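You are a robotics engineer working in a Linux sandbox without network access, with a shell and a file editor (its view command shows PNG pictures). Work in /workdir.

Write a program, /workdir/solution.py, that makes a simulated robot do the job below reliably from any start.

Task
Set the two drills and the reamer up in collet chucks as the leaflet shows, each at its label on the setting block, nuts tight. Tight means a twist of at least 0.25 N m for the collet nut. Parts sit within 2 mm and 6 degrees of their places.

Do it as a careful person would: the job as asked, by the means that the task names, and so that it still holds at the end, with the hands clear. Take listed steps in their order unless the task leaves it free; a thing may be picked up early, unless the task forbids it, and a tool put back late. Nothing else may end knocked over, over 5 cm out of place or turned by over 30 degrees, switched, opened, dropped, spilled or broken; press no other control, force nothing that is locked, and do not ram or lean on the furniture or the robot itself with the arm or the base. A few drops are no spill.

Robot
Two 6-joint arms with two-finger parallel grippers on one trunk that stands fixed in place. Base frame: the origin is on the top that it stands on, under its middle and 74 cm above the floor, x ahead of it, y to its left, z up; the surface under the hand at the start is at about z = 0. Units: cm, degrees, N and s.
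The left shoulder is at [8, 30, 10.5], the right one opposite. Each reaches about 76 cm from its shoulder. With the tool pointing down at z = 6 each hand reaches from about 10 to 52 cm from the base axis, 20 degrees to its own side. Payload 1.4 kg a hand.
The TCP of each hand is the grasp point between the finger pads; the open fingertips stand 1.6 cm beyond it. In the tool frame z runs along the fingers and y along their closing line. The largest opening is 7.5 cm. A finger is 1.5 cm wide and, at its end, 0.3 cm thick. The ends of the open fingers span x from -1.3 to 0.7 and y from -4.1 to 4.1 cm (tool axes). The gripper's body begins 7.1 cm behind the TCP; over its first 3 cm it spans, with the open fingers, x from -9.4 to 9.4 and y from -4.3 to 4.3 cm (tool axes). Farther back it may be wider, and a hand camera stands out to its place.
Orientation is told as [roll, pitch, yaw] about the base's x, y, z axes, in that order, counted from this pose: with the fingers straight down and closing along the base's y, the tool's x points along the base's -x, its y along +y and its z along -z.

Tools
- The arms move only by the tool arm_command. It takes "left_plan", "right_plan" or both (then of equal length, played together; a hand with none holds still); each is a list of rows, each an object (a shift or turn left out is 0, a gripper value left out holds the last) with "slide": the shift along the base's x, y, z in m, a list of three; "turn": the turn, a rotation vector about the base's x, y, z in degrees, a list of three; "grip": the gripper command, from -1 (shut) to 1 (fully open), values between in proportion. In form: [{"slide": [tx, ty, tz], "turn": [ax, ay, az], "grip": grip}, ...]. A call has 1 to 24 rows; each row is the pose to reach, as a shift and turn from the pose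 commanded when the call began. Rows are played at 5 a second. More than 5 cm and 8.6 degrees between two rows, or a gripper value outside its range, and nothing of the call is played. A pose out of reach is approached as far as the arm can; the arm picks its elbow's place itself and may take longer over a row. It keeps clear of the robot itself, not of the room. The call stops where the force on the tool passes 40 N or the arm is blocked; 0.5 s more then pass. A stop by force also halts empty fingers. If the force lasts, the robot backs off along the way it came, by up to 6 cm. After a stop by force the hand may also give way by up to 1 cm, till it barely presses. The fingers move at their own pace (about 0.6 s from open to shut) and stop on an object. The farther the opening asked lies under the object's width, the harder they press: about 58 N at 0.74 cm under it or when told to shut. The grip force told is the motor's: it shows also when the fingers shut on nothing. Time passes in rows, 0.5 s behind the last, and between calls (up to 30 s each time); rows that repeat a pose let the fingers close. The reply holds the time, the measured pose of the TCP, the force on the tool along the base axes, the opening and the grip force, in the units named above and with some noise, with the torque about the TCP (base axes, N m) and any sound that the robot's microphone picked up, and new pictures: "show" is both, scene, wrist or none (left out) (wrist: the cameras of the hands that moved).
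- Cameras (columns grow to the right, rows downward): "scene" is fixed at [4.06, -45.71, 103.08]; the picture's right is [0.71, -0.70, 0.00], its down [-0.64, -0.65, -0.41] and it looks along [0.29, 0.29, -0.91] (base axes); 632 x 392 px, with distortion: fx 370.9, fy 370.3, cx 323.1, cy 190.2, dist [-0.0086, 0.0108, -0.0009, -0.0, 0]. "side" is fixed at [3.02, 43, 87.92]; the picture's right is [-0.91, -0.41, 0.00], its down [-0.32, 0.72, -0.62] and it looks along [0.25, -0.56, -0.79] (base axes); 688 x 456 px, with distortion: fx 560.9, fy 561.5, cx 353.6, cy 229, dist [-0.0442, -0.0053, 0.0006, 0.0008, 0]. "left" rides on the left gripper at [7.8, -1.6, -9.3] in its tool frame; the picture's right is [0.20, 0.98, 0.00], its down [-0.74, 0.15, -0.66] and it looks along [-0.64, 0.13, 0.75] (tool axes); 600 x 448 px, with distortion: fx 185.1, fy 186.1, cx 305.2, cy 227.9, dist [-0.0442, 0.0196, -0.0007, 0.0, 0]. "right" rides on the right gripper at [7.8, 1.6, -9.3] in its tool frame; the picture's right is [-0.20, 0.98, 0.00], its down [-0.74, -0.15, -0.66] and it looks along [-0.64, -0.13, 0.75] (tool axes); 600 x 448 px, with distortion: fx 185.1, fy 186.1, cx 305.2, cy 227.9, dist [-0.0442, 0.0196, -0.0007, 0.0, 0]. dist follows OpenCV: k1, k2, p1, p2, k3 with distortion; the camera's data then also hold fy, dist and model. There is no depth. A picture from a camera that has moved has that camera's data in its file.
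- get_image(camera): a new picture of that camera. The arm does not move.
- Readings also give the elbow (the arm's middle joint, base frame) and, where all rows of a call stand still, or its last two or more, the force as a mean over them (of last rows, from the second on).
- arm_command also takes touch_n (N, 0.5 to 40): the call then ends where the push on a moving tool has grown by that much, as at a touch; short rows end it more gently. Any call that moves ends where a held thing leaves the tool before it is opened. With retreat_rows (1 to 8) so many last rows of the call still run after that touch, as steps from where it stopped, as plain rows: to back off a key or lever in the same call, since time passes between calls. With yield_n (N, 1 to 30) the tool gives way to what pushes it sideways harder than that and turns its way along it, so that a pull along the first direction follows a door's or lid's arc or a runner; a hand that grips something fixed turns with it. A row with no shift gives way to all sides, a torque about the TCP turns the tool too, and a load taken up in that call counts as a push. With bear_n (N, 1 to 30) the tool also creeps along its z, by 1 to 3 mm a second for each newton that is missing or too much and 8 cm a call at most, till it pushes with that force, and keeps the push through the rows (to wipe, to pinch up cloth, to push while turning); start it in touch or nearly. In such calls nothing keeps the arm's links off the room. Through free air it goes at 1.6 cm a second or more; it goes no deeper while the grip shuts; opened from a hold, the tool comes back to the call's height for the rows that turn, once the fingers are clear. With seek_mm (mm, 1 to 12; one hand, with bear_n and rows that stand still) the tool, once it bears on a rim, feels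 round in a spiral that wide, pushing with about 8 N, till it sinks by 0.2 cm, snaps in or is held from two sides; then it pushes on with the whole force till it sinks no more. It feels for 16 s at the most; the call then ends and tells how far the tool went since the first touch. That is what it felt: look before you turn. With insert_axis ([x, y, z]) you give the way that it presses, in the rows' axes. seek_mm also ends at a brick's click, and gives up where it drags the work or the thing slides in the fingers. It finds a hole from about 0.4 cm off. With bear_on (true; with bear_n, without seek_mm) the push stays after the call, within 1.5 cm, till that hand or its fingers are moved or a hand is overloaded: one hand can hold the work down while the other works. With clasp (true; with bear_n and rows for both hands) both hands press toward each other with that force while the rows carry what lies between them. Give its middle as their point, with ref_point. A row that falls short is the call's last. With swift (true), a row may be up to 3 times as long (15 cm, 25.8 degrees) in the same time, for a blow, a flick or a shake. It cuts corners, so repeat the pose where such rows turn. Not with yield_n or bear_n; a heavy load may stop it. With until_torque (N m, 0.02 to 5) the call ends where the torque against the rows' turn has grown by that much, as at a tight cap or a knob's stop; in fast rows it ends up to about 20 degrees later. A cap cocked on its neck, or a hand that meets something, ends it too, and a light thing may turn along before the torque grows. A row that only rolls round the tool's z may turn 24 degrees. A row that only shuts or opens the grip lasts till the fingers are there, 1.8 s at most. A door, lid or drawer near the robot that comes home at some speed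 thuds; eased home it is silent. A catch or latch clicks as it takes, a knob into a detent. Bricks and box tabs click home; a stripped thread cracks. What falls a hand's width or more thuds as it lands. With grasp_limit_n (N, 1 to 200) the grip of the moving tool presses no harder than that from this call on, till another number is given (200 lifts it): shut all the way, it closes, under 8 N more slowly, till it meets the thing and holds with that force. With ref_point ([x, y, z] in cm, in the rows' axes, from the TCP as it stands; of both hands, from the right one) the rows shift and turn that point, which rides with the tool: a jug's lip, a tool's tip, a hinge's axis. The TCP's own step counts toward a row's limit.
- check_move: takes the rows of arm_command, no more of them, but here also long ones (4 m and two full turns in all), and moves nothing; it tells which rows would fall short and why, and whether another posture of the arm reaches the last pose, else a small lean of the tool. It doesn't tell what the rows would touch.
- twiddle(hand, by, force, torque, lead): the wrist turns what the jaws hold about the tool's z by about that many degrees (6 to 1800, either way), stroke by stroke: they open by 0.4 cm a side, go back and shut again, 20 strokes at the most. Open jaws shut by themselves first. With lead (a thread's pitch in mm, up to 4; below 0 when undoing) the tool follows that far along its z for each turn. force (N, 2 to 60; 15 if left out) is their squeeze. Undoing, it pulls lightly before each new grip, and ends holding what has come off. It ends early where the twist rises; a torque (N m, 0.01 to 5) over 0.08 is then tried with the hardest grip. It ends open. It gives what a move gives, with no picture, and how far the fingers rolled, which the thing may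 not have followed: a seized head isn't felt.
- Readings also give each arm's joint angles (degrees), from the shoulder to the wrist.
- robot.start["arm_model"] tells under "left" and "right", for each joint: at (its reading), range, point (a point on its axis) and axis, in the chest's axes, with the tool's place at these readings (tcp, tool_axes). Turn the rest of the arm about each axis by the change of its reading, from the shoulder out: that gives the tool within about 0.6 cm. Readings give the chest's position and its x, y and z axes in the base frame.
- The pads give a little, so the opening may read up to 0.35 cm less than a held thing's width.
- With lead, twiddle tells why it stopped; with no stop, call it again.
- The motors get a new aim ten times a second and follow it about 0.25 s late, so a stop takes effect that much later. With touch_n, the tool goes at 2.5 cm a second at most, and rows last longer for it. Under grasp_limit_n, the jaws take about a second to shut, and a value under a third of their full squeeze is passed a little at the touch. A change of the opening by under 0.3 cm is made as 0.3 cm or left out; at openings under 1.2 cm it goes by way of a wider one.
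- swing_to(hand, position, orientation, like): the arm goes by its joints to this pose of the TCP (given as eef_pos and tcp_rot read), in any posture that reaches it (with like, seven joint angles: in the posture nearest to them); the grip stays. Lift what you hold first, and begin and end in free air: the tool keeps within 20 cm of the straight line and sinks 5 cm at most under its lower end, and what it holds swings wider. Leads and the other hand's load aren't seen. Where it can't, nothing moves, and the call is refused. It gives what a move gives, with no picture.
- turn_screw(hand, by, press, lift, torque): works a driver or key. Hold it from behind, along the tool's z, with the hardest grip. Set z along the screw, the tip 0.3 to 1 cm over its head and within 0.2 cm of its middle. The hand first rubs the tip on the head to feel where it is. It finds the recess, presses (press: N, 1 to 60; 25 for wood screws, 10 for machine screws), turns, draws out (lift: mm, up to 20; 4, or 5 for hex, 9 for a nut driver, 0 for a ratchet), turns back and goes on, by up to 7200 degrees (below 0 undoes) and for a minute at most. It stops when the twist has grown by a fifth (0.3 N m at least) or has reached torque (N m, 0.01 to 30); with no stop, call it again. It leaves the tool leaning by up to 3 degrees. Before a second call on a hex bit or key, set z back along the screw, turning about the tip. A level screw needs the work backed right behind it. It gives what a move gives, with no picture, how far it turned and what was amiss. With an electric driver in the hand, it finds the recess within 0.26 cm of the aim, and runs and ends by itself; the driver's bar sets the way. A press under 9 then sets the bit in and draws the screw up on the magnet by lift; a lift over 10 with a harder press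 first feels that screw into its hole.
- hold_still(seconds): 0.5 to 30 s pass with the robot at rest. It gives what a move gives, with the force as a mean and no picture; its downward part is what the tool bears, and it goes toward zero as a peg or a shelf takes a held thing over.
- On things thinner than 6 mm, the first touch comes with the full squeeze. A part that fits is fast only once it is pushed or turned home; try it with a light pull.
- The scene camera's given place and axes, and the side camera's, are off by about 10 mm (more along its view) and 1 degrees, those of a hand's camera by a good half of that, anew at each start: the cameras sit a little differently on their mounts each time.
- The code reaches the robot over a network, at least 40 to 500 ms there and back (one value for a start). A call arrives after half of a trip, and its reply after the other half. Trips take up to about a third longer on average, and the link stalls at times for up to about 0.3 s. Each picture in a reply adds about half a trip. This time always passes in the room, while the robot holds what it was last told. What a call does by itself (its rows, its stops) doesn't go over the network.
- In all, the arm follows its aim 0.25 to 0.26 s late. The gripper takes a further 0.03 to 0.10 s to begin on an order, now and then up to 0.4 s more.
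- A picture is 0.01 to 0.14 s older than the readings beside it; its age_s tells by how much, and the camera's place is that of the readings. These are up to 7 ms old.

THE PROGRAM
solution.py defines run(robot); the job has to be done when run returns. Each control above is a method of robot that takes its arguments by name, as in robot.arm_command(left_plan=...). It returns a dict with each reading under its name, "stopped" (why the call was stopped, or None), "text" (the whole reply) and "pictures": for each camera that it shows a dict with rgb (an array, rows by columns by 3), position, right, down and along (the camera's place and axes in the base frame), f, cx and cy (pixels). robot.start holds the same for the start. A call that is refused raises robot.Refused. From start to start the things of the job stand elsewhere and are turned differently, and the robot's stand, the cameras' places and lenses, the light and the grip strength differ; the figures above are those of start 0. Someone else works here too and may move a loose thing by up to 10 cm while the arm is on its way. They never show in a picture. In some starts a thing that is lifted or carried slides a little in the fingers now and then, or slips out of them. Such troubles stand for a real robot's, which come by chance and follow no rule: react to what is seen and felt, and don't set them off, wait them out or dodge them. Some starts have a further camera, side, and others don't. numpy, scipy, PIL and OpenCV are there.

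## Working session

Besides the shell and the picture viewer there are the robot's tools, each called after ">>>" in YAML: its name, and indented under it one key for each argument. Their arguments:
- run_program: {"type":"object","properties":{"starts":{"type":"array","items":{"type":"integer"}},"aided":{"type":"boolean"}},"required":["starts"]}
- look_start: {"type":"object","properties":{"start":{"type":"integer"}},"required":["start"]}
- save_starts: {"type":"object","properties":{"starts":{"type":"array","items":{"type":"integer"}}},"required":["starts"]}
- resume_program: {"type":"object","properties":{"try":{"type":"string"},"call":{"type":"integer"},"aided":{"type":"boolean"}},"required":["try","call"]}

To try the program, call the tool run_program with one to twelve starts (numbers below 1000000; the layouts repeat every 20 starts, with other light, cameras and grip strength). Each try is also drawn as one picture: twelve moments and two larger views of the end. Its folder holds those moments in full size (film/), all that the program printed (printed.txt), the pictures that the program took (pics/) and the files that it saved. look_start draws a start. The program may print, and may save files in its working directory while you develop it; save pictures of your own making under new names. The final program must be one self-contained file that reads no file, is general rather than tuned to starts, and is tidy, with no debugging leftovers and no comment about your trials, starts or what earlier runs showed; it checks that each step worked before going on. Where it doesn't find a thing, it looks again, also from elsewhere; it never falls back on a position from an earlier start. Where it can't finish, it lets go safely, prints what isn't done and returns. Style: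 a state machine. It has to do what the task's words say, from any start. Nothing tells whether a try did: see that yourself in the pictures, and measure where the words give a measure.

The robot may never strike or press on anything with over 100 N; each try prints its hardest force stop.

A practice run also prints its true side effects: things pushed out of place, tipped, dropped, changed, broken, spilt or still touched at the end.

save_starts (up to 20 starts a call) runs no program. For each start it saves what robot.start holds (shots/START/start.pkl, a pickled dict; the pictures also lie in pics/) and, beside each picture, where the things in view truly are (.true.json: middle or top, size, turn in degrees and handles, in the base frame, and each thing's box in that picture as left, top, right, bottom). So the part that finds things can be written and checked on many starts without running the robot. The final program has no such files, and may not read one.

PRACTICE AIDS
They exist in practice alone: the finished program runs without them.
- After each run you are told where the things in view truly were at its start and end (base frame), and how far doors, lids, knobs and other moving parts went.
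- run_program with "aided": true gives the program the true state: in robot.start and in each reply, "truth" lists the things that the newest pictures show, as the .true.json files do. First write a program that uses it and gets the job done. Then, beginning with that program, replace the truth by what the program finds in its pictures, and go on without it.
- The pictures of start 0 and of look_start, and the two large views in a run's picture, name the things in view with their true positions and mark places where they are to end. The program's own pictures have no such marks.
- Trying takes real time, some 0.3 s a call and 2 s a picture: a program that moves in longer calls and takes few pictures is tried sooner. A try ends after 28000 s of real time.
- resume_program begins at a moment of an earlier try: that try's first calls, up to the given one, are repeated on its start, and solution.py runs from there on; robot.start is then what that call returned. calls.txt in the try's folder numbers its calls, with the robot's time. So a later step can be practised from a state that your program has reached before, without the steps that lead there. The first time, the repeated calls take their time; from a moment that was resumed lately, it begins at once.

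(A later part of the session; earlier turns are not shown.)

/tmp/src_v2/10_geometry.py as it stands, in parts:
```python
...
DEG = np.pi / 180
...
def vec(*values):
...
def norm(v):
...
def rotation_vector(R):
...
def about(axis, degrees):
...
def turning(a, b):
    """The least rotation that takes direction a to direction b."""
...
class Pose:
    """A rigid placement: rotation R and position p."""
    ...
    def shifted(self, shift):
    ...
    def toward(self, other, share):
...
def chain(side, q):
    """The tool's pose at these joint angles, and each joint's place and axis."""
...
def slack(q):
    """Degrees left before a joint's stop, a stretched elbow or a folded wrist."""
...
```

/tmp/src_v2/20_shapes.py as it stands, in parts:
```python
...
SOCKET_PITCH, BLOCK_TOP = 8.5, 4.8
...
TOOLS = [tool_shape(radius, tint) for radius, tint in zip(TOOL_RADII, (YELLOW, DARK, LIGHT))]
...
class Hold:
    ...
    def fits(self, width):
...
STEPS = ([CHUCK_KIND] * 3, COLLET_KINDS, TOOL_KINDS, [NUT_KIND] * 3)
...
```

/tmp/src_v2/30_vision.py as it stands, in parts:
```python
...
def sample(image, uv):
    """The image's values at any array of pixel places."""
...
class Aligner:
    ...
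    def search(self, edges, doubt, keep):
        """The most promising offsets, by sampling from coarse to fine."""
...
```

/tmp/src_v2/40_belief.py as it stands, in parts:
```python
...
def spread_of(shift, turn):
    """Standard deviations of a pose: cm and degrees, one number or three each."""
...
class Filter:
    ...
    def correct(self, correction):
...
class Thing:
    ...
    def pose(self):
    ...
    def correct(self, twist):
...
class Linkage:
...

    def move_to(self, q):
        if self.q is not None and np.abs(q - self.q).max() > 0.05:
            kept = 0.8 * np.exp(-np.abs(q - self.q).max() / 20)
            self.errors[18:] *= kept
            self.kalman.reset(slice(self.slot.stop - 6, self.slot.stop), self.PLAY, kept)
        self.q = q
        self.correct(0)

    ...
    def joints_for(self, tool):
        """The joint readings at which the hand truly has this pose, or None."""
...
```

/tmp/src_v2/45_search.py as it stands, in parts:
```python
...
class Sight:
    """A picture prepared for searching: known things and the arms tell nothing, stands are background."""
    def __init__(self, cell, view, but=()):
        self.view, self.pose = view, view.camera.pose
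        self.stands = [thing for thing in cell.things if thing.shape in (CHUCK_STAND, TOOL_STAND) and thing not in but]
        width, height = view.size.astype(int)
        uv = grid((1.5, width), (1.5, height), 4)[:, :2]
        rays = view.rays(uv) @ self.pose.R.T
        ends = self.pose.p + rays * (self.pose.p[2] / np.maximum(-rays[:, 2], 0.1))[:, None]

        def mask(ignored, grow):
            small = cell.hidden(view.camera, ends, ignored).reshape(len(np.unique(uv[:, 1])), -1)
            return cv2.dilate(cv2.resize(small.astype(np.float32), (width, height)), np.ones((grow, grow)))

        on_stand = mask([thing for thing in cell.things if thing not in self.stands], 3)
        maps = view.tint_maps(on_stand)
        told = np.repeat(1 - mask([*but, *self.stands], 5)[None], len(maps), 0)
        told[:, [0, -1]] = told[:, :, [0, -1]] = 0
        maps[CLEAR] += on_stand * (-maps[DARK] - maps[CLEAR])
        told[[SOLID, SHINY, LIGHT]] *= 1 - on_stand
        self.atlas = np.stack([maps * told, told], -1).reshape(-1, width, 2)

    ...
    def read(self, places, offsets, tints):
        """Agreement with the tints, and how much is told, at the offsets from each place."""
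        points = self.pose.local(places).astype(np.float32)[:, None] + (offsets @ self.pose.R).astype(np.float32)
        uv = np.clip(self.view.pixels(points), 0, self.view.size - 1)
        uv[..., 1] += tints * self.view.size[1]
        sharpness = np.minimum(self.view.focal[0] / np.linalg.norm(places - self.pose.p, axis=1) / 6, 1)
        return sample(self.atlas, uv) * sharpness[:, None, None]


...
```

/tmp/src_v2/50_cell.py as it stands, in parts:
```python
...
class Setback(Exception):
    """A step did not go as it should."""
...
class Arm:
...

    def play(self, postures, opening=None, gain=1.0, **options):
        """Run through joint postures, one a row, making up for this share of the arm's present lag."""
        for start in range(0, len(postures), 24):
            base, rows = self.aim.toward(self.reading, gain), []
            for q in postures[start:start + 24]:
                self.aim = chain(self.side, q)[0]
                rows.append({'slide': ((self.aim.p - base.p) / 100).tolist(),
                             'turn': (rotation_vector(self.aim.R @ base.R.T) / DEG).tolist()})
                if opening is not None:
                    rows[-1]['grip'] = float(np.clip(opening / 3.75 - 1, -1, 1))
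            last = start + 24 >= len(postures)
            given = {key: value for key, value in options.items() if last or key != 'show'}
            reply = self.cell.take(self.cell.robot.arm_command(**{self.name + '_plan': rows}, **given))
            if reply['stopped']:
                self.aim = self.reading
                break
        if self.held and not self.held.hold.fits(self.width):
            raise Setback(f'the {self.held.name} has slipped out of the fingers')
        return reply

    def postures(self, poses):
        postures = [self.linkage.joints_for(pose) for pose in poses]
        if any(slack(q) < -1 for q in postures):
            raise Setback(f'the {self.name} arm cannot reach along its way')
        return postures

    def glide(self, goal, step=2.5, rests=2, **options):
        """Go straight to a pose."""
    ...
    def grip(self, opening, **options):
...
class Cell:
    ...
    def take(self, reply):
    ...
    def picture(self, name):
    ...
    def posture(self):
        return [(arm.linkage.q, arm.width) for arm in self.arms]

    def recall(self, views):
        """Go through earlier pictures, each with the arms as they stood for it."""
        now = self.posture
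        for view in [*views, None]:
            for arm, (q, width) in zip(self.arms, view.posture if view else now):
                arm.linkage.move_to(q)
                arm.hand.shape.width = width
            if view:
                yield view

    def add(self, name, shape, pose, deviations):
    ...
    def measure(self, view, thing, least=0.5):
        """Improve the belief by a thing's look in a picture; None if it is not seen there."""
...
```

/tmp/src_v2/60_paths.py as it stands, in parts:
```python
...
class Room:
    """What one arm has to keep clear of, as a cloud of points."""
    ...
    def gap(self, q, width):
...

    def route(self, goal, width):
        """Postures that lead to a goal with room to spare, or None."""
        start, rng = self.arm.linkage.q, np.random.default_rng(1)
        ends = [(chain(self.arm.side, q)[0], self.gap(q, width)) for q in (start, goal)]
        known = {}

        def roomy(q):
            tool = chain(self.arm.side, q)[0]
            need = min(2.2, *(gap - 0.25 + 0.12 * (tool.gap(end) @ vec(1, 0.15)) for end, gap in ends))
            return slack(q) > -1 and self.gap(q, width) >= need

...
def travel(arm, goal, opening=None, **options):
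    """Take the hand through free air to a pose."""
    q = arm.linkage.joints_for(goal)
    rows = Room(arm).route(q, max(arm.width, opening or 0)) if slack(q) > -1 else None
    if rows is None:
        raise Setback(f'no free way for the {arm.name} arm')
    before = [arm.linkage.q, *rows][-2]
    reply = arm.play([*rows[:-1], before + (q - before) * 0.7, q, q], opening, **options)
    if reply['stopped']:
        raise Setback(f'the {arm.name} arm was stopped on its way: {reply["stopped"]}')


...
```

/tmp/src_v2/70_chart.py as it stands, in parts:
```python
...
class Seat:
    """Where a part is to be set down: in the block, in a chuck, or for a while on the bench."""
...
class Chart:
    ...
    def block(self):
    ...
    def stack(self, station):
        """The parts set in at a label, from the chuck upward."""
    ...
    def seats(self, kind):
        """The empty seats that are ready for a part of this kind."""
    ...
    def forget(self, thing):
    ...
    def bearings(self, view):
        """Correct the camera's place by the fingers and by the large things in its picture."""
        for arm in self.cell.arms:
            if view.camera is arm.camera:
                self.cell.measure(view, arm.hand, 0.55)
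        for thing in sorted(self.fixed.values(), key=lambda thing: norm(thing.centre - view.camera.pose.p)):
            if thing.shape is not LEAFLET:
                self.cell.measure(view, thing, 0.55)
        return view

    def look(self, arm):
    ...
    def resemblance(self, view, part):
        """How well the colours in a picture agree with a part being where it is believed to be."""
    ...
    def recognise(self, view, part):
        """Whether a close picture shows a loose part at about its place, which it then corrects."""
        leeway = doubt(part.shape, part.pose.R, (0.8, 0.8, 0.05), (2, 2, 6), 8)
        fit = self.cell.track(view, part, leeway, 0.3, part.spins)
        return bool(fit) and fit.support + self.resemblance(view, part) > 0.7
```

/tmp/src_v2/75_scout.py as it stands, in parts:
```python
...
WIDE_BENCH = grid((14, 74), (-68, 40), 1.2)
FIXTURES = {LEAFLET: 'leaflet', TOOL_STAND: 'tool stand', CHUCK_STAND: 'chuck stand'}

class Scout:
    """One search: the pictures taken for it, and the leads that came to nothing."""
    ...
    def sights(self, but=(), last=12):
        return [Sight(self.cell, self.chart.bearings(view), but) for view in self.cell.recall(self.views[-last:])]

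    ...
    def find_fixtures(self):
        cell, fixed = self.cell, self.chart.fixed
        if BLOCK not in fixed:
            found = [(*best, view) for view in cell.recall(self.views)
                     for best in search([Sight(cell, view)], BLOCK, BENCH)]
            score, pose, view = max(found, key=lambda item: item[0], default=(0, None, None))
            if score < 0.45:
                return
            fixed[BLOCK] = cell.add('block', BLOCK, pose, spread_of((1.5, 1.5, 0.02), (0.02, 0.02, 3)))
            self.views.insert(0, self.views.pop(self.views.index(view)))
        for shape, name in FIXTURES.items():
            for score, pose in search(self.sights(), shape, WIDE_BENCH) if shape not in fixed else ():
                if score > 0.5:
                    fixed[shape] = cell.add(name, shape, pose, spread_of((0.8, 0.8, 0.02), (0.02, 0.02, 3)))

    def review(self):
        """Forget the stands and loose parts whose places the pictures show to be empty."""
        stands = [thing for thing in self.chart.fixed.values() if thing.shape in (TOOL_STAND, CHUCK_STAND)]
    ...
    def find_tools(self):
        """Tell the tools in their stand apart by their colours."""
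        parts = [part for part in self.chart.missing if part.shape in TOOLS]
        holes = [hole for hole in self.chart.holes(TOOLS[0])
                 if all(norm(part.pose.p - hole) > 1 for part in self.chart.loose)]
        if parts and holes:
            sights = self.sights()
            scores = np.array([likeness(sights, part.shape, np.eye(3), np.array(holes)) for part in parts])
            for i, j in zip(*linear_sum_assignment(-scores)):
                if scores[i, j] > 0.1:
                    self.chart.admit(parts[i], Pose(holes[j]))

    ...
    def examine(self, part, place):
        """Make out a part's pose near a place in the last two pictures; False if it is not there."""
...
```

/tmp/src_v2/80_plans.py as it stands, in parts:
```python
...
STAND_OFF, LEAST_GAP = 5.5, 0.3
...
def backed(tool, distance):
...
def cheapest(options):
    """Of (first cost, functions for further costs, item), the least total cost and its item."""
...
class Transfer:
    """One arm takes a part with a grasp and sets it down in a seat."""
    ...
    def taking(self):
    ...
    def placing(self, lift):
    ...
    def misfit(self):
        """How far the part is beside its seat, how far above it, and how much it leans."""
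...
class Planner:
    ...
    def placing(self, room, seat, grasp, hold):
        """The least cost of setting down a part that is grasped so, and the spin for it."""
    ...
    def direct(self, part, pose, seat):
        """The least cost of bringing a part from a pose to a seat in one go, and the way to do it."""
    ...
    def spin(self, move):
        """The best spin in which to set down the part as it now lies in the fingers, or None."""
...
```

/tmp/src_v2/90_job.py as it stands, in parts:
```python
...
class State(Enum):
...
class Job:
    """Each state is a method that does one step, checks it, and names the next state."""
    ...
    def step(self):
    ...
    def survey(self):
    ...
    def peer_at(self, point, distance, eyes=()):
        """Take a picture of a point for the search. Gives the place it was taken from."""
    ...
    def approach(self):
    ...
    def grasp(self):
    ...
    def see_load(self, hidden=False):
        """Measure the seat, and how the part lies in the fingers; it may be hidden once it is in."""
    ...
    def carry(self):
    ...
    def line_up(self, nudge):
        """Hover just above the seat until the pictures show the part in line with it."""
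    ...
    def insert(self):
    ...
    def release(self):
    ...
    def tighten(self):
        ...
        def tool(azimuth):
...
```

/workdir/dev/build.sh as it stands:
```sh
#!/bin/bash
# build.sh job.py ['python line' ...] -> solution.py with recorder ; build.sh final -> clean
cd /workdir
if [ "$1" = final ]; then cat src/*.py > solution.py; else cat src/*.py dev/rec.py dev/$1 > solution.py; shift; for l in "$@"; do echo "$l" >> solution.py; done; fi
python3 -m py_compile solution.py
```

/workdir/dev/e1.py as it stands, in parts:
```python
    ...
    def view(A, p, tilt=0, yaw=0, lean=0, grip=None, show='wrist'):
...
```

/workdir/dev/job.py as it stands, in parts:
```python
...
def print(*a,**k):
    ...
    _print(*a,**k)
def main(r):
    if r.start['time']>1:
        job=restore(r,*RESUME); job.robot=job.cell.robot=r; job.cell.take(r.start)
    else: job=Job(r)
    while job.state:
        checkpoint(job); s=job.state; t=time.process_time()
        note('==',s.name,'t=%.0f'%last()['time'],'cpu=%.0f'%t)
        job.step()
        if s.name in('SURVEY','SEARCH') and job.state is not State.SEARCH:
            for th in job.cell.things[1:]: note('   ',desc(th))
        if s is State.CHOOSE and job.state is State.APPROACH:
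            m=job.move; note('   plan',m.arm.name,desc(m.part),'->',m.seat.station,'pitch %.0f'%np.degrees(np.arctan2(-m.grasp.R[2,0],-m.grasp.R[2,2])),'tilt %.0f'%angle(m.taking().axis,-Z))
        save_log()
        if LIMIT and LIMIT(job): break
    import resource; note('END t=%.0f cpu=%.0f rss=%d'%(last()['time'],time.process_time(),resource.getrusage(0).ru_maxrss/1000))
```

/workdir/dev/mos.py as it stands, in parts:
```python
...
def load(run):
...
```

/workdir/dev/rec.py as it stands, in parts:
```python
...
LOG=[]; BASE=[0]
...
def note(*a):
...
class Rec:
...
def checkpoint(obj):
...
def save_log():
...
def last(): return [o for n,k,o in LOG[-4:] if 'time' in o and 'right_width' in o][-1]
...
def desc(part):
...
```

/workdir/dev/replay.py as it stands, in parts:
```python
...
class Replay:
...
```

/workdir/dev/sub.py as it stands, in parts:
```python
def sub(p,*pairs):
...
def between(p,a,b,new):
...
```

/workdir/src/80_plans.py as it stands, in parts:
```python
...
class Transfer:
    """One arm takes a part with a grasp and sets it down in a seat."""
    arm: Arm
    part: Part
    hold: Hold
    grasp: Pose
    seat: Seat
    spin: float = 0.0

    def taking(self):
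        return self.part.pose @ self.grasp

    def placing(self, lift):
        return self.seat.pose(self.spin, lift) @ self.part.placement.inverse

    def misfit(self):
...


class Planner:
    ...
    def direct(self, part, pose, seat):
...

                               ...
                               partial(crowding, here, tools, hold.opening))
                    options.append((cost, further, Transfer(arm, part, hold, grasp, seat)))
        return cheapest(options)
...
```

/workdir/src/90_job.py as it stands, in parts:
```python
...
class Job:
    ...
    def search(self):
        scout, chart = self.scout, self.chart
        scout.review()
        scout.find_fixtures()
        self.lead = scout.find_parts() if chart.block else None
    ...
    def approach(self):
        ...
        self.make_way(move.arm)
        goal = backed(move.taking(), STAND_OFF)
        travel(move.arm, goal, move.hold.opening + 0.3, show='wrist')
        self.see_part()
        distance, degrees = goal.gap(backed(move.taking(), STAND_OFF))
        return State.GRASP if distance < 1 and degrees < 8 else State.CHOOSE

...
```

```bash
cd /workdir && python3 - <<'E'
exec(open('dev/sub.py').read())
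between('50_cell.py',"    def play(self","    def postures(",'''    def play(self, postures, opening=None, gain=1.0, show='none', **options):
        """Run through joint postures, one a row, making up for this share of the arm's present lag."""
        aims = [chain(self.side, q)[0] for q in postures]
        while aims:
            base, rows = self.aim.toward(self.reading, gain), []
            count = int(max(np.divide(base.gap(aims[0]), (4.5, 8)))) + 1
            aims = [base.toward(aims[0], (i + 1) / count) for i in range(count)] + aims[1:]
            while aims and len(rows) < 24:
                self.aim = aims.pop(0)
                rows.append({'slide': ((self.aim.p - base.p) / 100).tolist(),
                             'turn': (rotation_vector(self.aim.R @ base.R.T) / DEG).tolist()})
                if opening is not None:
                    rows[-1]['grip'] = float(np.clip(opening / 3.75 - 1, -1, 1))
            reply = self.cell.take(self.cell.robot.arm_command(
                **{self.name + '_plan': rows}, show='none' if aims else show, **options))
            if reply['stopped']:
                self.aim, aims = self.reading, []
        if self.held and not self.held.hold.fits(self.width):
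            raise Setback(f'the {self.held.name} has slipped out of the fingers')
        return reply

''')
sub('50_cell.py',("        return [(arm.linkage.q, arm.width) for arm in self.arms]","        return [(arm.linkage.q, arm.linkage.errors[18:].copy(), arm.width) for arm in self.arms]"),
("""            for arm, (q, width) in zip(self.arms, view.posture if view else now):
                arm.linkage.move_to(q)
""","""            for arm, (q, play, width) in zip(self.arms, view.posture if view else now):
                arm.linkage.move_to(q, play)
"""))
sub('40_belief.py',("    def move_to(self, q):","    def move_to(self, q, play=None):"),
("        self.q = q\n        self.correct(0)","        if play is not None:\n            self.errors[18:] = play\n        self.q = q\n        self.correct(0)"))
sub('70_chart.py',("""                self.cell.measure(view, thing, 0.55)
        return view""","""                self.cell.measure(view, thing, 0.55)
        view.posture = self.cell.posture
        return view"""),
("return bool(fit) and fit.support + self.resemblance(view, part) > 0.7","return bool(fit) and fit.support + self.resemblance(view, part) > (0.4 if part.shape in TOOLS else 0.7)"))
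sub('45_search.py',("self.atlas = np.stack([maps * told, told], -1).reshape(-1, width, 2)","self.atlas = (np.stack([maps * told, told], -1) * 127 + 127.5).astype(np.uint8).reshape(-1, width, 2)"),
("return sample(self.atlas, uv) * sharpness[:, None, None]","return (sample(self.atlas, uv) / np.float32(127) - 1) * sharpness[:, None, None]"))
sub('75_scout.py',("return [Sight(self.cell, self.chart.bearings(view), but) for view in self.cell.recall(self.views[-last:])]","return [Sight(self.cell, view, but) for view in self.cell.recall(self.views[-last:])]\n\n    def remeasure(self):\n        for view in self.cell.recall(self.views):\n            self.chart.bearings(view)"),
("            self.views.insert(0, self.views.pop(self.views.index(view)))\n","            self.views.insert(0, self.views.pop(self.views.index(view)))\n            self.remeasure()\n"),
("spread_of((0.8, 0.8, 0.02), (0.02, 0.02, 3)))\n","spread_of((0.8, 0.8, 0.02), (0.02, 0.02, 3)))\n        if len(fixed) > known:\n            self.remeasure()\n"),
("        for shape, name in FIXTURES.items():","        known = len(fixed)\n        for shape, name in FIXTURES.items():"),
("if scores[i, j] > 0.1:","if scores[i, j] > 0.1 or self.lost_at is None:"))
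sub('90_job.py',("        scout.review()\n",""))
# route fallback
sub('60_paths.py',("    def route(self, goal, width):","    def route(self, goal, width, growth):"),
('"""Postures that lead to a goal with room to spare, or None."""','"""Postures that lead to a goal, with room that grows so fast away from both ends; or None."""'),
("gap - 0.25 + 0.12 * (tool.gap(end) @ vec(1, 0.15))","gap - 0.25 + growth * max(tool.gap(end) @ vec(1, 0.15) - 3, 0)"),
("    rows = Room(arm).route(q, max(arm.width, opening or 0)) if slack(q) > -1 else None\n","    routes = (Room(arm).route(q, max(arm.width, opening or 0), growth) for growth in (0.2, 0.05) if slack(q) > -1)\n    rows = next(filter(None, routes), None)\n"))
sub('80_plans.py',("    seat: Seat\n    spin: float = 0.0\n\n    def taking(self):\n        return self.part.pose @ self.grasp\n",
"    seat: Seat\n    planned: Pose\n    spin: float = 0.0\n\n    def taking(self):\n        \"\"\"The grasp follows the part's place and axis, but not its spin.\"\"\"\n        pose = self.part.pose\n        return Pose(pose.p, turning(self.planned.axis, pose.axis) @ self.planned.R) @ self.grasp\n"),
("Transfer(arm, part, hold, grasp, seat)","Transfer(arm, part, hold, grasp, seat, pose)"))
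sub('90_job.py',("        distance, degrees = goal.gap(backed(move.taking(), STAND_OFF))\n        return State.GRASP if distance < 1 and degrees < 8 else State.CHOOSE","        distance, degrees = move.planned.gap(move.part.pose)\n        return State.GRASP if distance < 1 and degrees < 8 else State.CHOOSE"),
("        goal = backed(move.taking(), STAND_OFF)\n        travel(move.arm, goal, move.hold.opening + 0.3, show='wrist')","        travel(move.arm, backed(move.taking(), STAND_OFF), move.hold.opening + 0.3, show='wrist')"))
E
cat > dev/e12.py <<'E'
exec(open('/workdir/dev/job.py').read().split('def main')[0])
def true_of(part,near):
    name='collet '+part.name if part.name in('chuck','nut') else part.name
    T=next((o['truth'] for n,k,o in LOG[::-1] if o.get('truth')),[])
    known=[q.centre for q in JOB.chart.parts if q is not part and q.kind is part.kind and q in JOB.cell.things]
    ts=[t for t in T if t['name']==name and all(norm(k-t['centre'])>2.5 for k in known)]
    return min(ts,key=lambda t:norm(near-t['centre'])) if ts else None
def until(job,*states):
    while job.state and job.state not in states:
        note('==',job.state.name,'t=%.0f'%last()['time']); job.step()
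def drops(job):
    rng=np.random.default_rng(int(abs(job.chart.block.pose.p[0])*1e4)); ch=job.chart
    order=[9,6,4,7,10,8,3,11,5,0]
    for i in order:
      try:
        part=ch.parts[i]
        if part not in job.cell.things: continue
        seat=Seat(ch.block.pose@Pose(((i%3-1)*SOCKET_PITCH,0,0.8+part.kind.seat)),part.kind.entry)
        one=replace(part.kind,holds=part.kind.holds[:1]); k=part.kind
        job.move=m=job.planner.direct(part,part.pose,seat)[1]
        if not m: note('no plan',part.name); continue
        job.state=State.APPROACH
        for _ in range(2): job.approach()
        job.grasp(); m.spin=job.planner.spin(m) or 0
        q=m.arm.linkage.joints_for(m.placing(seat.entry+1.5)); rows=Room(m.arm).route(q,m.arm.width,.2)
        f=rng.uniform(.1,1); n=max(int(len(rows)*f),1)
        m.arm.play(rows[:n]); at=part.centre; m.arm.held=None
        m.arm.play((rows+[q]*3)[n:n+2],m.hold.width+2.5)
        job.scout=Scout(ch,at); ch.forget(part)
        job.cell.take(job.robot.hold_still(seconds=2))
        job.scout.add(job.cell.picture(m.arm.name)); t=true_of(part,at)
        job.cell.picture('scene'); t=true_of(part,at) or t
        note('DROP',i,part.name,'from',at,'f',f,t and (t['centre'],t['yaw'],t['tilt']))
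        job.peer_at(at*(1,1,0),16); t=true_of(part,at) or t
        checkpoint(job)
        if not t: continue
        place=np.array(t['centre'])
        job.peer_at(place,9,[job.peer_at(place,9)]); checkpoint(job)
        t=true_of(part,place) or t
        note('SEEN',i,part.name,t['centre'],t['yaw'],t['tilt'])
        job.scout.examine(part,place); job.planner.shunned=[]
      except (Setback,job.robot.Refused) as e:
        note('!!',e); job.state=State.RECOVER
        for a in job.cell.arms:
            if a.held: ch.forget(a.held); a.held=None; a.grip(7.5)
      save_log()
def seeks(job):
    STEPS_=STEPS; ch=job.chart; rng=np.random.default_rng(1)
    for level in range(4):
        kind=STEPS[level][1]; seat=[s for s in ch.seats(kind) if s.station==1][0]
        job.move=m=cheapest((c,(),t) for c,t in (job.planner.direct(p,p.pose,seat) for p in ch.loose if p.kind is kind))[1]
        job.approach(); job.move=m=job.planner.direct(m.part,m.part.pose,seat)[1]; job.approach()
        job.grasp(); job.carry(); arm=m.arm
        for off,bear,mm in ((0.2,5,4),(0.3,8,5),(0.4,5,6),(0.3,3,5)):
            nudge=about(Z,rng.uniform(0,360))@X*off
            job.line_up(nudge); arm.glide(m.placing(seat.entry-0.1).shifted(nudge),0.3,touch_n=4); t0=last()['time']; note('before',np.round(m.misfit(),2),nudge)
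            axis=arm.reading.R@arm.pose.R.T@-Z
            o=arm.play([arm.linkage.q]*2,bear_n=bear,seek_mm=mm,insert_axis=axis.tolist(),show='wrist'); arm.aim=arm.reading
            job.see_load(hidden=True); note('SEEK',m.part.name,off,bear,mm,'dt',last()['time']-t0,np.round(m.misfit(),2),desc(m.part),'|',o['text'].split('\n')[-1][:300],'|',o['text'].split('\n')[-2][:100])
            up=seat.entry+1-m.misfit()[1]
            arm.glide(arm.pose.shifted(Z*up),0.6,show='wrist'); job.see_load(); save_log()
        job.insert(); job.release()
    job.tighten(); note('tight',ch.stack(1)[-1].tight,[desc(p) for p in ch.stack(1)])
def main(r):
    global JOB
    JOB=job=Job(r); note(os.getcwd())
    until(job,State.CHOOSE)
    for th in job.cell.things[1:]: note('   ',desc(th))
    stand=[t for t in r.start['truth'] if t['name']=='chuck stand'][0]['centre']
    (seeks if any(norm(np.subtract(stand,s))<.3 for s in SEEK_AT) else drops)(job)
    import resource; note('END t=%.0f cpu=%.0f rss=%d'%(last()['time'],time.process_time(),resource.getrusage(0).ru_maxrss/1000))
E
python3 - <<'E'
import pickle
W=pickle.load(open('/workdir/dev/worlds.pkl','rb'))
for n in range(20): print(n,[(list(p.round(1))) for k,p,R in W[n] if k=='chuck stand'])
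E
```

```text
0 [[np.float64(43.3), np.float64(11.4), np.float64(0.0)]]
1 [[np.float64(39.0), np.float64(12.0), np.float64(0.0)]]
2 [[np.float64(24.5), np.float64(4.5), np.float64(0.0)]]
3 [[np.float64(37.9), np.float64(0.1), np.float64(0.0)]]
4 [[np.float64(40.3), np.float64(6.4), np.float64(0.0)]]
5 [[np.float64(33.8), np.float64(9.5), np.float64(0.0)]]
6 [[np.float64(46.6), np.float64(4.0), np.float64(0.0)]]
7 [[np.float64(43.0), np.float64(0.3), np.float64(0.0)]]
8 [[np.float64(37.1), np.float64(11.8), np.float64(0.0)]]
9 [[np.float64(37.7), np.float64(2.9), np.float64(0.0)]]
10 [[np.float64(39.0), np.float64(12.0), np.float64(0.0)]]
11 [[np.float64(43.1), np.float64(12.8), np.float64(0.0)]]
12 [[np.float64(39.0), np.float64(12.0), np.float64(0.0)]]
13 [[np.float64(40.3), np.float64(4.0), np.float64(0.0)]]
14 [[np.float64(42.5), np.float64(15.3), np.float64(0.0)]]
15 [[np.float64(42.3), np.float64(10.6), np.float64(0.0)]]
16 [[np.float64(39.0), np.float64(22.0), np.float64(0.0)]]
17 [[np.float64(34.0), np.float64(12.0), np.float64(0.0)]]
18 [[np.float64(38.1), np.float64(14.9), np.float64(0.0)]]
19 [[np.float64(39.6), np.float64(1.0), np.float64(0.0)]]
```

```bash
cd /workdir && bash dev/build.sh e12.py "SEEK_AT=[(40.3,6.4,2.3),(37.7,2.9,2.3)]" && cat > /tmp/q.py <<'E'
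exec(open('/workdir/dev/replay.py').read())
import resource
for run in ('017_start1','017_start17'):
    LOG.clear(); rp=Replay(run,0); r=Rec(rp); job=Job(r); job.survey(); t=time.time(); s=job.search(); print(s,time.time()-t,[p.name for p in job.chart.missing],job.lead and (job.lead[0].name,job.lead[1]))
    for th in job.cell.things[1:]: print('  ',desc(th))
print(resource.getrusage(0).ru_maxrss)
E
python3 /tmp/q.py 2>&1 | cut -c1-130
```

```text
State.INSPECT 12.000991582870483 ['nut'] ('nut', array([21.5 , 21.25,  1.18]))
   block [ 30.73 -18.22   2.82] yaw -90.4 tilt 0.0 
   leaflet [ 63.86 -17.64  13.25] yaw -85.8 tilt 0.0 
   tool stand [ 42.02 -44.17   1.68] yaw -71.5 tilt 0.0 
   chuck stand [39.82 11.72  2.3 ] yaw 89.6 tilt 0.0 
   spot drill [ 46.83 -49.1    5.53] yaw 0.0 tilt 0.0 true-est [-0.33  0.4   0.17] yaw -71.0 tilt 0
   twist drill [ 42.9  -37.34   5.53] yaw 0.0 tilt 0.0 true-est [-0.4   0.34  0.17] yaw -71.0 tilt 0
   reamer [ 44.87 -43.22   5.53] yaw 0.0 tilt 0.0 true-est [-0.37  0.42  0.17] yaw -71.0 tilt 0
   chuck [45.65 30.55  4.5 ] yaw 60.0 tilt 0.0 true-est [-0.85  0.25  0.  ] yaw 89.0 tilt 0
   chuck [50.45 13.75  4.5 ] yaw 18.0 tilt 0.0 true-est [-0.55  0.35  0.  ] yaw -115.0 tilt 0
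   chuck [39.76  3.98  5.1 ] yaw 36.0 tilt 0.0 true-est [-0.76  0.22 -0.  ] yaw -90.0 tilt 0
   large collet [ 27.05 -45.05   1.75] yaw 0.0 tilt 0.0 true-est [-0.45  0.35  0.05] yaw 48.0 tilt 0
   small collet [ 18.8  -56.6    1.75] yaw 0.0 tilt 0.0 true-est [-0.3   0.2   0.05] yaw -85.0 tilt 0
   medium collet [ 25.1  -36.2    1.75] yaw 0.0 tilt 0.0 true-est [-0.6   0.3   0.05] yaw -168.0 tilt 0
   nut [27.35 13.45  1.18] yaw 0.0 tilt 0.0 true-est [-0.75  0.25  0.12] yaw -179.0 tilt 0
   nut [23.6   5.95  1.18] yaw 0.0 tilt 0.0 true-est [-0.8   0.15  0.12] yaw -73.0 tilt 0
State.INSPECT 12.45131778717041 ['large collet', 'nut', 'nut'] ('large collet', array([ 25.42, -48.07,   1.13]))
   block [ 25.38 -17.89   2.8 ] yaw -90.0 tilt 0.0 
   leaflet [ 56.55 -17.75  13.25] yaw -87.3 tilt 0.0 
   tool stand [ 33.5  -50.03   1.69] yaw -101.3 tilt 0.0 
   chuck stand [34.19 12.09  2.31] yaw 90.0 tilt 0.0 
   spot drill [ 35.22 -56.7    5.54] yaw 0.0 tilt 0.0 true-est [-0.22 -0.1   0.16] yaw -101.0 tilt 0
   twist drill [ 37.66 -44.54   5.54] yaw 0.0 tilt 0.0 true-est [-0.16 -0.06  0.16] yaw -101.0 tilt 0
   reamer [ 36.44 -50.62   5.54] yaw 0.0 tilt 0.0 true-est [-0.24 -0.08  0.16] yaw -101.0 tilt 0
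   chuck [46.25 17.95  4.5 ] yaw 27.0 tilt 0.0 true-est [ 0.15 -0.15  0.  ] yaw 122.0 tilt 0
   chuck [47.    9.25  4.5 ] yaw -27.0 tilt 0.0 true-est [-0.2   0.05  0.  ] yaw -90.0 tilt 0
   chuck [41.45 -4.85  4.5 ] yaw 54.0 tilt 0.0 true-est [-0.35 -0.05  0.  ] yaw 176.0 tilt 0
   small collet [ 16.4  -62.     1.75] yaw 0.0 tilt 0.0 true-est [-0.4   0.    0.05] yaw -72.0 tilt 0
   medium collet [ 22.25 -37.85   1.75] yaw 0.0 tilt 0.0 true-est [-0.25  0.15  0.05] yaw 63.0 tilt 0
   nut [23.15 23.35  1.18] yaw 0.0 tilt 0.0 true-est [-0.25  0.05  0.12] yaw -62.0 tilt 0
361008
```

>>> run_program:
  starts: [24,9,3,6,12,14,18,19]
  aided: true

```text
start 24: the program ran to its end; ended at 57 s after 16 calls; force stops 0; side effects: none; picture: runs/018_start24/film.png
truly, at the start (base frame, cm): collet chuck middle [44.9, 24.7, 4.5], turned 87.0 degrees; large collet middle [11.7, -47.6, 1.8], turned 165.0 degrees; spot drill middle [37.0, -53.2, 5.7], turned -90.0 degrees; collet chuck middle [40.3, 6.4, 5.1], turned -95.0 degrees; small collet middle [29.2, -60.4, 1.8], turned -87.0 degrees; twist drill middle [37.0, -40.8, 5.7], turned -90.0 degrees; collet chuck middle [39.6, -1.3, 5.1], turned -95.0 degrees; medium collet middle [24.4, -38.2, 1.8], turned 105.0 degrees; reamer middle [37.0, -47.0, 5.7], turned -90.0 degrees; collet nut middle [31.2, 17.3, 1.3], turned -118.0 degrees; collet nut middle [22.5, 18.0, 1.3], turned 98.0 degrees; collet nut middle [26.5, 4.0, 1.3], turned 129.0 degrees; drill stand middle [34.0, -47.0, 1.7], turned -90.0 degrees; safety goggles middle [64.0, 35.0, 3.7], turned -70.0 degrees; chuck stand middle [40.3, 6.4, 2.3], turned -95.0 degrees; leaflet middle [60.6, -25.7, 13.3], turned -89.0 degrees
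truly, at the end (base frame, cm): collet chuck middle [44.9, 24.7, 4.5], turned 87.0 degrees; large collet middle [11.7, -47.6, 1.8], turned 165.0 degrees; spot drill middle [37.0, -53.2, 5.7], turned -90.0 degrees; collet chuck middle [40.3, 6.4, 5.1], turned -95.0 degrees; small collet middle [29.2, -60.4, 1.8], turned -87.0 degrees; collet chuck middle [39.6, -1.3, 5.1], turned -95.0 degrees; medium collet middle [24.4, -38.2, 1.8], turned 105.0 degrees; reamer middle [37.0, -47.0, 5.7], turned -90.0 degrees; collet nut middle [31.2, 17.3, 1.3], turned -118.0 degrees; collet nut middle [22.5, 18.0, 1.3], turned 98.0 degrees; collet nut middle [26.5, 4.0, 1.3], turned 129.0 degrees; chuck stand middle [40.3, 6.4, 2.3], turned -95.0 degrees; leaflet middle [60.6, -25.7, 13.3], turned -89.0 degrees; safety goggles middle [64.0, 35.0, 3.7], turned -70.0 degrees
Traceback (most recent call last):
  File "solution.py", line 2286, in run
    try: main(r)
         ~~~~^^^
  File "solution.py", line 2358, in main
    (seeks if any(norm(np.subtract(stand,s))<.3 for s in SEEK_AT) else drops)(job)
    ~~~~~~~~~~~~~~~~~~~~~~~~~~~~~~~~~~~~~~~~~~~~~~~~~~~~~~~~~~~~~~~~~~~~~~~~~^^^^^
  File "solution.py", line 2341, in seeks
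    job.grasp(); job.carry(); arm=m.arm
    ~~~~~~~~~^^
  File "solution.py", line 2007, in grasp
    arm.glide(arm.pose.shifted(Z * lift), 1.5, show='wrist')
    ~~~~~~~~~^^^^^^^^^^^^^^^^^^^^^^^^^^^^^^^^^^^^^^^^^^^^^^^
  File "solution.py", line 1135, in glide
    return self.play(self.postures(poses + [goal] * rests), **options)
           ~~~~~~~~~^^^^^^^^^^^^^^^^^^^^^^^^^^^^^^^^^^^^^^^^^^^^^^^^^^
  File "<string>", line 5, in g
  File "solution.py", line 1121, in play
    raise Setback(f'the {self.held.name} has slipped out of the fingers')
<run_path>.Setback: the chuck has slipped out of the fingers

start 9: the program ran to its end; ended at 693 s after 174 calls; force stops 0; side effects: none; picture: runs/018_start9/film.png
truly, at the start (base frame, cm): collet chuck middle [26.3, 29.8, 4.5], turned 116.0 degrees; large collet middle [21.2, -53.6, 1.8], turned 9.0 degrees; spot drill middle [35.5, -56.9, 5.7], turned -92.0 degrees; collet chuck middle [25.5, 14.4, 4.5], turned 173.0 degrees; small collet middle [22.3, -47.6, 1.8], turned 102.0 degrees; twist drill middle [36.0, -44.5, 5.7], turned -92.0 degrees; collet chuck middle [39.7, -4.6, 5.1], turned -75.0 degrees; medium collet middle [26.4, -41.9, 1.8], turned -93.0 degrees; reamer middle [35.7, -50.7, 5.7], turned -92.0 degrees; collet nut middle [16.8, 18.3, 1.3], turned -14.0 degrees; collet nut middle [20.9, -5.6, 1.3], turned 4.0 degrees; collet nut middle [27.1, -3.1, 1.3], turned 3.0 degrees; drill stand middle [32.7, -50.6, 1.7], turned -92.0 degrees; safety goggles middle [59.0, 30.0, 3.7], turned -70.0 degrees; chuck stand middle [37.7, 2.9, 2.3], turned -75.0 degrees; leaflet middle [60.9, -28.5, 13.3], turned -90.0 degrees
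truly, at the end (base frame, cm): collet chuck middle [26.3, 29.8, 4.5], turned 116.0 degrees; large collet middle [21.2, -53.6, 1.8], turned 9.0 degrees; spot drill middle [35.5, -56.9, 5.7], turned -92.0 degrees; collet chuck middle [25.5, 14.4, 4.5], turned 173.0 degrees; small collet middle [26.0, -23.0, 9.2], turned -171.0 degrees; twist drill middle [26.0, -23.0, 11.7], turned -43.0 degrees; collet chuck middle [26.0, -23.0, 5.3], turned -92.0 degrees; medium collet middle [26.4, -41.9, 1.8], turned -93.0 degrees; reamer middle [35.7, -50.7, 5.7], turned -92.0 degrees; collet nut middle [26.0, -23.0, 10.0], turned -94.0 degrees; collet nut middle [20.9, -5.6, 1.3], turned 4.0 degrees; collet nut middle [27.1, -3.1, 1.3], turned 3.0 degrees; chuck stand middle [37.7, 2.9, 2.3], turned -75.0 degrees; drill stand middle [32.7, -50.6, 1.7], turned -92.0 degrees; leaflet middle [60.9, -28.5, 13.3], turned -90.0 degrees

start 3: the program ran to its end; ended at 456 s after 171 calls; force stops 0; side effects: none; picture: runs/018_start3/film.png
truly, at the start (base frame, cm): collet chuck middle [32.3, 18.6, 4.5], turned 149.0 degrees; large collet middle [20.4, -56.0, 1.8], turned -40.0 degrees; spot drill middle [40.8, -64.2, 5.7], turned -106.0 degrees; collet chuck middle [25.0, 3.0, 2.1], turned -96.0 degrees; small collet middle [14.6, -60.1, 1.8], turned -23.0 degrees; twist drill middle [44.2, -52.3, 5.7], turned -106.0 degrees; collet chuck middle [46.6, -11.2, 4.5], turned 88.0 degrees; medium collet middle [26.7, -43.1, 1.8], turned 127.0 degrees; reamer middle [42.5, -58.3, 5.7], turned -106.0 degrees; collet nut middle [20.2, 8.9, 1.3], turned 92.0 degrees; collet nut middle [10.6, 0.2, 1.3], turned -1.0 degrees; collet nut middle [15.5,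 -13.7, 1.3], turned 109.0 degrees; drill stand middle [39.6, -57.5, 1.7], turned -106.0 degrees; safety goggles middle [64.0, 25.0, 3.7], turned -70.0 degrees; chuck stand middle [37.9, 0.1, 2.3], turned -91.0 degrees; leaflet middle [61.6, -23.4, 13.3], turned -89.0 degrees
truly, at the end (base frame, cm): collet chuck middle [35.3, -5.7, 9.1], turned 122.0 degrees; large collet middle [36.2, -44.5, 1.8], turned -152.0 degrees; spot drill middle [39.5, -43.4, 0.6], turned 58.0 degrees; collet chuck middle [25.0, 3.0, 2.1], turned -96.0 degrees; small collet middle [30.7, -61.4, 1.1], turned 92.0 degrees; twist drill middle [38.2, -33.7, 0.4], turned -156.0 degrees; collet chuck middle [46.6, -11.2, 4.5], turned 88.0 degrees; medium collet middle [31.0, -39.5, 5.9], turned 148.0 degrees; reamer middle [44.7, -50.6, 3.9], turned -28.0 degrees; collet nut middle [32.2, 0.4, 1.3], turned 68.0 degrees; collet nut middle [10.6, 0.2, 1.3], turned -1.0 degrees; collet nut middle [16.0, -18.8, 1.3], turned 69.0 degrees; chuck stand middle [38.2, 0.2, 2.3], turned -89.0 degrees; leaflet middle [61.6, -23.4, 13.3], turned -89.0 degrees; safety goggles middle [64.0, 25.0, 3.7], turned -70.0 degrees

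start 6: the program ran to its end; ended at 441 s after 177 calls; force stops 0; side effects: none; picture: runs/018_start6/film.png
truly, at the start (base frame, cm): collet chuck middle [36.5, 5.7, 4.5], turned 62.0 degrees; large collet middle [27.6, -60.2, 1.8], turned 174.0 degrees; spot drill middle [41.3, -57.5, 5.7], turned -113.0 degrees; collet chuck middle [46.6, 4.0, 5.1], turned -92.0 degrees; small collet middle [20.4, -62.6, 1.8], turned -20.0 degrees; twist drill middle [46.1, -46.1, 5.7], turned -113.0 degrees; collet chuck middle [46.3, -3.7, 5.1], turned -92.0 degrees; medium collet middle [19.7, -32.2, 1.8], turned 136.0 degrees; reamer middle [43.7, -51.8, 5.7], turned -113.0 degrees; collet nut middle [16.3, 19.7, 1.3], turned 11.0 degrees; collet nut middle [14.7, -4.0, 1.3], turned -156.0 degrees; collet nut middle [29.6, -8.6, 1.3], turned -83.0 degrees; safety goggles middle [64.0, 25.0, 3.7], turned -70.0 degrees; drill stand middle [40.9, -50.6, 1.7], turned -113.0 degrees; leaflet middle [65.3, -31.1, 13.3], turned -91.0 degrees; chuck stand middle [46.6, 4.0, 2.3], turned -92.0 degrees
truly, at the end (base frame, cm): collet chuck middle [36.5, 5.7, 4.5], turned 62.0 degrees; large collet middle [52.1, -34.3, 1.1], turned -94.0 degrees; spot drill middle [35.1, -48.5, 0.6], turned 157.0 degrees; collet chuck middle [46.6, 4.0, 5.1], turned -92.0 degrees; small collet middle [29.9, -80.2, 1.1], turned -21.0 degrees; twist drill middle [35.5, -30.9, 5.3], turned -102.0 degrees; collet chuck middle [53.6, -17.4, 2.1], turned 158.0 degrees; medium collet middle [19.2, -27.4, 1.1], turned -100.0 degrees; reamer middle [39.3, -33.8, 0.5], turned 118.0 degrees; collet nut middle [37.6, -9.0, 1.3], turned -33.0 degrees; collet nut middle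 [19.8, -5.5, 1.3], turned -170.0 degrees; collet nut middle [15.8, -24.8, 1.3], turned -138.0 degrees; chuck stand middle [46.6, 4.0, 2.3], turned -92.0 degrees; leaflet middle [65.3, -31.1, 13.3], turned -91.0 degrees; safety goggles middle [64.0, 25.0, 3.7], turned -70.0 degrees; drill stand middle [40.9, -50.6, 1.7], turned -113.0 degrees

start 12: the program ran to its end; ended at 449 s after 158 calls; force stops 0; side effects: none; picture: runs/018_start12/film.png
truly, at the start (base frame, cm): collet chuck middle [44.0, 26.5, 4.5], turned -89.0 degrees; large collet middle [25.1, -51.2, 1.8], turned 70.0 degrees; spot drill middle [45.0, -44.2, 5.7], turned -52.0 degrees; collet chuck middle [54.5, 12.0, 4.5], turned 126.0 degrees; small collet middle [30.5, -58.5, 1.8], turned -47.0 degrees; twist drill middle [37.4, -34.4, 5.7], turned -52.0 degrees; collet chuck middle [44.2, -11.0, 4.5], turned -173.0 degrees; medium collet middle [19.3, -42.2, 1.8], turned -51.0 degrees; reamer middle [41.2, -39.3, 5.7], turned -52.0 degrees; collet nut middle [23.2, 24.0, 1.3], turned 21.0 degrees; collet nut middle [18.8, 12.6, 1.3], turned -149.0 degrees; collet nut middle [20.7, -3.7, 1.3], turned 114.0 degrees; drill stand middle [38.8, -41.1, 1.7], turned -52.0 degrees; chuck stand middle [39.0, 12.0, 2.3], turned -90.0 degrees; leaflet middle [62.3, -25.7, 13.3], turned -95.0 degrees; safety goggles middle [64.0, 35.0, 3.7], turned -70.0 degrees
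truly, at the end (base frame, cm): collet chuck middle [61.3, -0.1, 2.4], turned 161.0 degrees; large collet middle [29.5, -44.1, 1.8], turned 71.0 degrees; spot drill middle [44.2, -27.9, 5.3], turned -29.0 degrees; collet chuck middle [54.5, 12.0, 4.5], turned 126.0 degrees; small collet middle [30.2, -20.5, 6.6], turned 164.0 degrees; twist drill middle [35.2, -24.3, 0.4], turned -4.0 degrees; collet chuck middle [44.2, -11.0, 4.5], turned -173.0 degrees; medium collet middle [10.5, -41.2, 1.1], turned 132.0 degrees; reamer middle [22.1, -28.5, 3.1], turned -105.0 degrees; collet nut middle [22.6, -21.5, 2.1], turned 122.0 degrees; collet nut middle [31.8, 48.1, 2.1], turned 89.0 degrees; collet nut middle [20.6, -3.7, 1.3], turned 114.0 degrees; leaflet middle [62.3, -25.7, 13.3], turned -95.0 degrees; chuck stand middle [39.5, 14.2, 2.3], turned -89.0 degrees; drill stand middle [38.8, -41.1, 1.7], turned -52.0 degrees; safety goggles middle [64.0, 35.0, 3.7], turned -70.0 degrees

start 14: the program ran to its end; ended at 386 s after 146 calls; force stops 0; side effects: none; picture: runs/018_start14/film.png
truly, at the start (base frame, cm): collet chuck middle [27.9, 42.4, 4.5], turned -114.0 degrees; large collet middle [31.0, -36.8, 1.8], turned -175.0 degrees; spot drill middle [41.8, -38.8, 5.7], turned -72.0 degrees; collet chuck middle [40.5, 24.8, 5.1], turned -113.0 degrees; small collet middle [24.3, -37.7, 1.8], turned 79.0 degrees; twist drill middle [37.9, -27.0, 5.7], turned -72.0 degrees; collet chuck middle [40.4, 7.8, 5.1], turned -106.0 degrees; medium collet middle [22.9, -26.7, 1.8], turned 23.0 degrees; reamer middle [39.9, -32.9, 5.7], turned -72.0 degrees; collet nut middle [22.4, 33.7, 1.3], turned -160.0 degrees; collet nut middle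 [26.2, 20.9, 1.3], turned 155.0 degrees; collet nut middle [7.3, 7.9, 1.3], turned -157.0 degrees; drill stand middle [37.0, -33.8, 1.7], turned -72.0 degrees; chuck stand middle [42.5, 15.3, 2.3], turned -106.0 degrees; safety goggles middle [64.0, 45.0, 3.7], turned -70.0 degrees; leaflet middle [64.7, -16.5, 13.3], turned -88.0 degrees
truly, at the end (base frame, cm): collet chuck middle [27.9, 42.4, 4.5], turned -114.0 degrees; large collet middle [36.7, -13.3, 1.1], turned -170.0 degrees; spot drill middle [41.2, -20.7, 0.6], turned -59.0 degrees; collet chuck middle [36.3, 33.8, 2.1], turned 78.0 degrees; small collet middle [26.5, -39.4, 1.1], turned 62.0 degrees; twist drill middle [42.1, -17.7, 0.4], turned -80.0 degrees; collet chuck middle [40.6, 7.6, 5.1], turned -105.0 degrees; medium collet middle [23.4, -20.5, 1.8], turned -32.0 degrees; reamer middle [45.9, -20.8, 1.3], turned 56.0 degrees; collet nut middle [33.7, -2.6, 6.8], turned 106.0 degrees; collet nut middle [18.3, 26.1, 1.3], turned 160.0 degrees; collet nut middle [7.3, 7.9, 1.3], turned -157.0 degrees; chuck stand middle [42.6, 15.2, 2.3], turned -105.0 degrees; drill stand middle [37.0, -33.9, 1.7], turned -72.0 degrees; leaflet middle [64.7, -16.5, 13.3], turned -88.0 degrees; safety goggles middle [64.0, 45.0, 3.7], turned -70.0 degrees

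start 18: the program ran to its end; ended at 409 s after 163 calls; force stops 0; side effects: none; picture: runs/018_start18/film.png
truly, at the start (base frame, cm): collet chuck middle [52.4, 17.4, 4.5], turned -114.0 degrees; large collet middle [11.8, -50.3, 1.8], turned -144.0 degrees; spot drill middle [46.6, -47.7, 5.7], turned -62.0 degrees; collet chuck middle [38.1, 14.9, 5.1], turned -92.0 degrees; small collet middle [28.6, -57.5, 1.8], turned 14.0 degrees; twist drill middle [40.8, -36.7, 5.7], turned -62.0 degrees; collet chuck middle [42.5, 4.2, 5.0], turned -126.0 degrees; medium collet middle [16.2, -27.0, 1.8], turned -14.0 degrees; reamer middle [43.7, -42.2, 5.7], turned -62.0 degrees; collet nut middle [28.5, 24.1, 1.3], turned 18.0 degrees; collet nut middle [18.0, 11.2, 1.3], turned 106.0 degrees; collet nut middle [18.4, -11.9, 1.3], turned -28.0 degrees; drill stand middle [41.1, -43.6, 1.7], turned -62.0 degrees; chuck stand middle [38.1, 14.9, 2.3], turned -92.0 degrees; safety goggles middle [64.0, 35.0, 3.7], turned -70.0 degrees; leaflet middle [64.3, -18.9, 13.3], turned -84.0 degrees
truly, at the end (base frame, cm): collet chuck middle [46.8, 27.3, 2.1], turned 87.0 degrees; large collet middle [48.1, -28.9, 1.1], turned -55.0 degrees; spot drill middle [50.1, -26.7, 0.6], turned -83.0 degrees; collet chuck middle [38.0, 14.9, 5.1], turned -91.0 degrees; small collet middle [35.8, -26.2, 1.8], turned 78.0 degrees; twist drill middle [42.9, -23.5, 0.4], turned -160.0 degrees; collet chuck middle [42.5, 4.2, 5.0], turned -125.0 degrees; medium collet middle [30.1, -26.3, 5.9], turned 103.0 degrees; reamer middle [37.1, -28.0, 0.5], turned 174.0 degrees; collet nut middle [31.8, 19.5, 1.3], turned 7.0 degrees; collet nut middle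 [23.0, 7.5, 1.3], turned 99.0 degrees; collet nut middle [22.5, -13.9, 1.3], turned -42.0 degrees; safety goggles middle [64.0, 35.0, 3.7], turned -70.0 degrees; chuck stand middle [37.9, 14.9, 2.3], turned -91.0 degrees; drill stand middle [41.0, -43.7, 1.7], turned -63.0 degrees

start 19: the program ran to its end; ended at 520 s after 174 calls; force stops 0; side effects: none; picture: runs/018_start19/film.png
truly, at the start (base frame, cm): collet chuck middle [39.2, 22.0, 4.5], turned 21.0 degrees; large collet middle [40.5, -46.1, 2.2], turned -82.0 degrees; spot drill middle [47.3, -51.5, 5.7], turned -82.0 degrees; collet chuck middle [39.6, 1.0, 5.1], turned -67.0 degrees; small collet middle [16.4, -46.2, 1.8], turned 14.0 degrees; twist drill middle [45.6, -39.2, 5.7], turned -82.0 degrees; collet chuck middle [42.7, -6.2, 5.1], turned -67.0 degrees; medium collet middle [19.2, -29.5, 1.8], turned -157.0 degrees; reamer middle [46.5, -45.3, 5.7], turned -82.0 degrees; collet nut middle [17.1, 24.7, 1.3], turned -53.0 degrees; collet nut middle [26.5, 15.2, 1.3], turned 106.0 degrees; collet nut middle [16.6, -8.1, 1.3], turned -111.0 degrees; drill stand middle [43.5, -45.7, 1.7], turned -82.0 degrees; safety goggles middle [64.0, 35.0, 3.7], turned -70.0 degrees; chuck stand middle [39.6, 1.0, 2.3], turned -67.0 degrees; leaflet middle [64.8, -26.3, 13.3], turned -95.0 degrees
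truly, at the end (base frame, cm): collet chuck middle [11.9, -10.4, 2.4], turned 43.0 degrees; large collet middle [50.6, -28.8, 1.1], turned 86.0 degrees; spot drill middle [43.8, -31.1, 0.6], turned 93.0 degrees; collet chuck middle [39.7, 1.0, 5.1], turned -67.0 degrees; small collet middle [20.9, -42.4, 1.1], turned -41.0 degrees; twist drill middle [39.1, -25.2, 5.3], turned -59.0 degrees; collet chuck middle [42.7, -6.2, 5.1], turned -67.0 degrees; medium collet middle [24.1, -27.0, 1.1], turned -92.0 degrees; reamer middle [39.8, -33.4, 0.5], turned -114.0 degrees; collet nut middle [34.5, -1.5, 2.1], turned 23.0 degrees; collet nut middle [35.6, 21.3, 1.3], turned -150.0 degrees; collet nut middle [2.6, -10.1, 1.3], turned -132.0 degrees; chuck stand middle [39.6, 1.0, 2.3], turned -67.0 degrees; drill stand middle [43.5, -45.7, 1.7], turned -82.0 degrees
```

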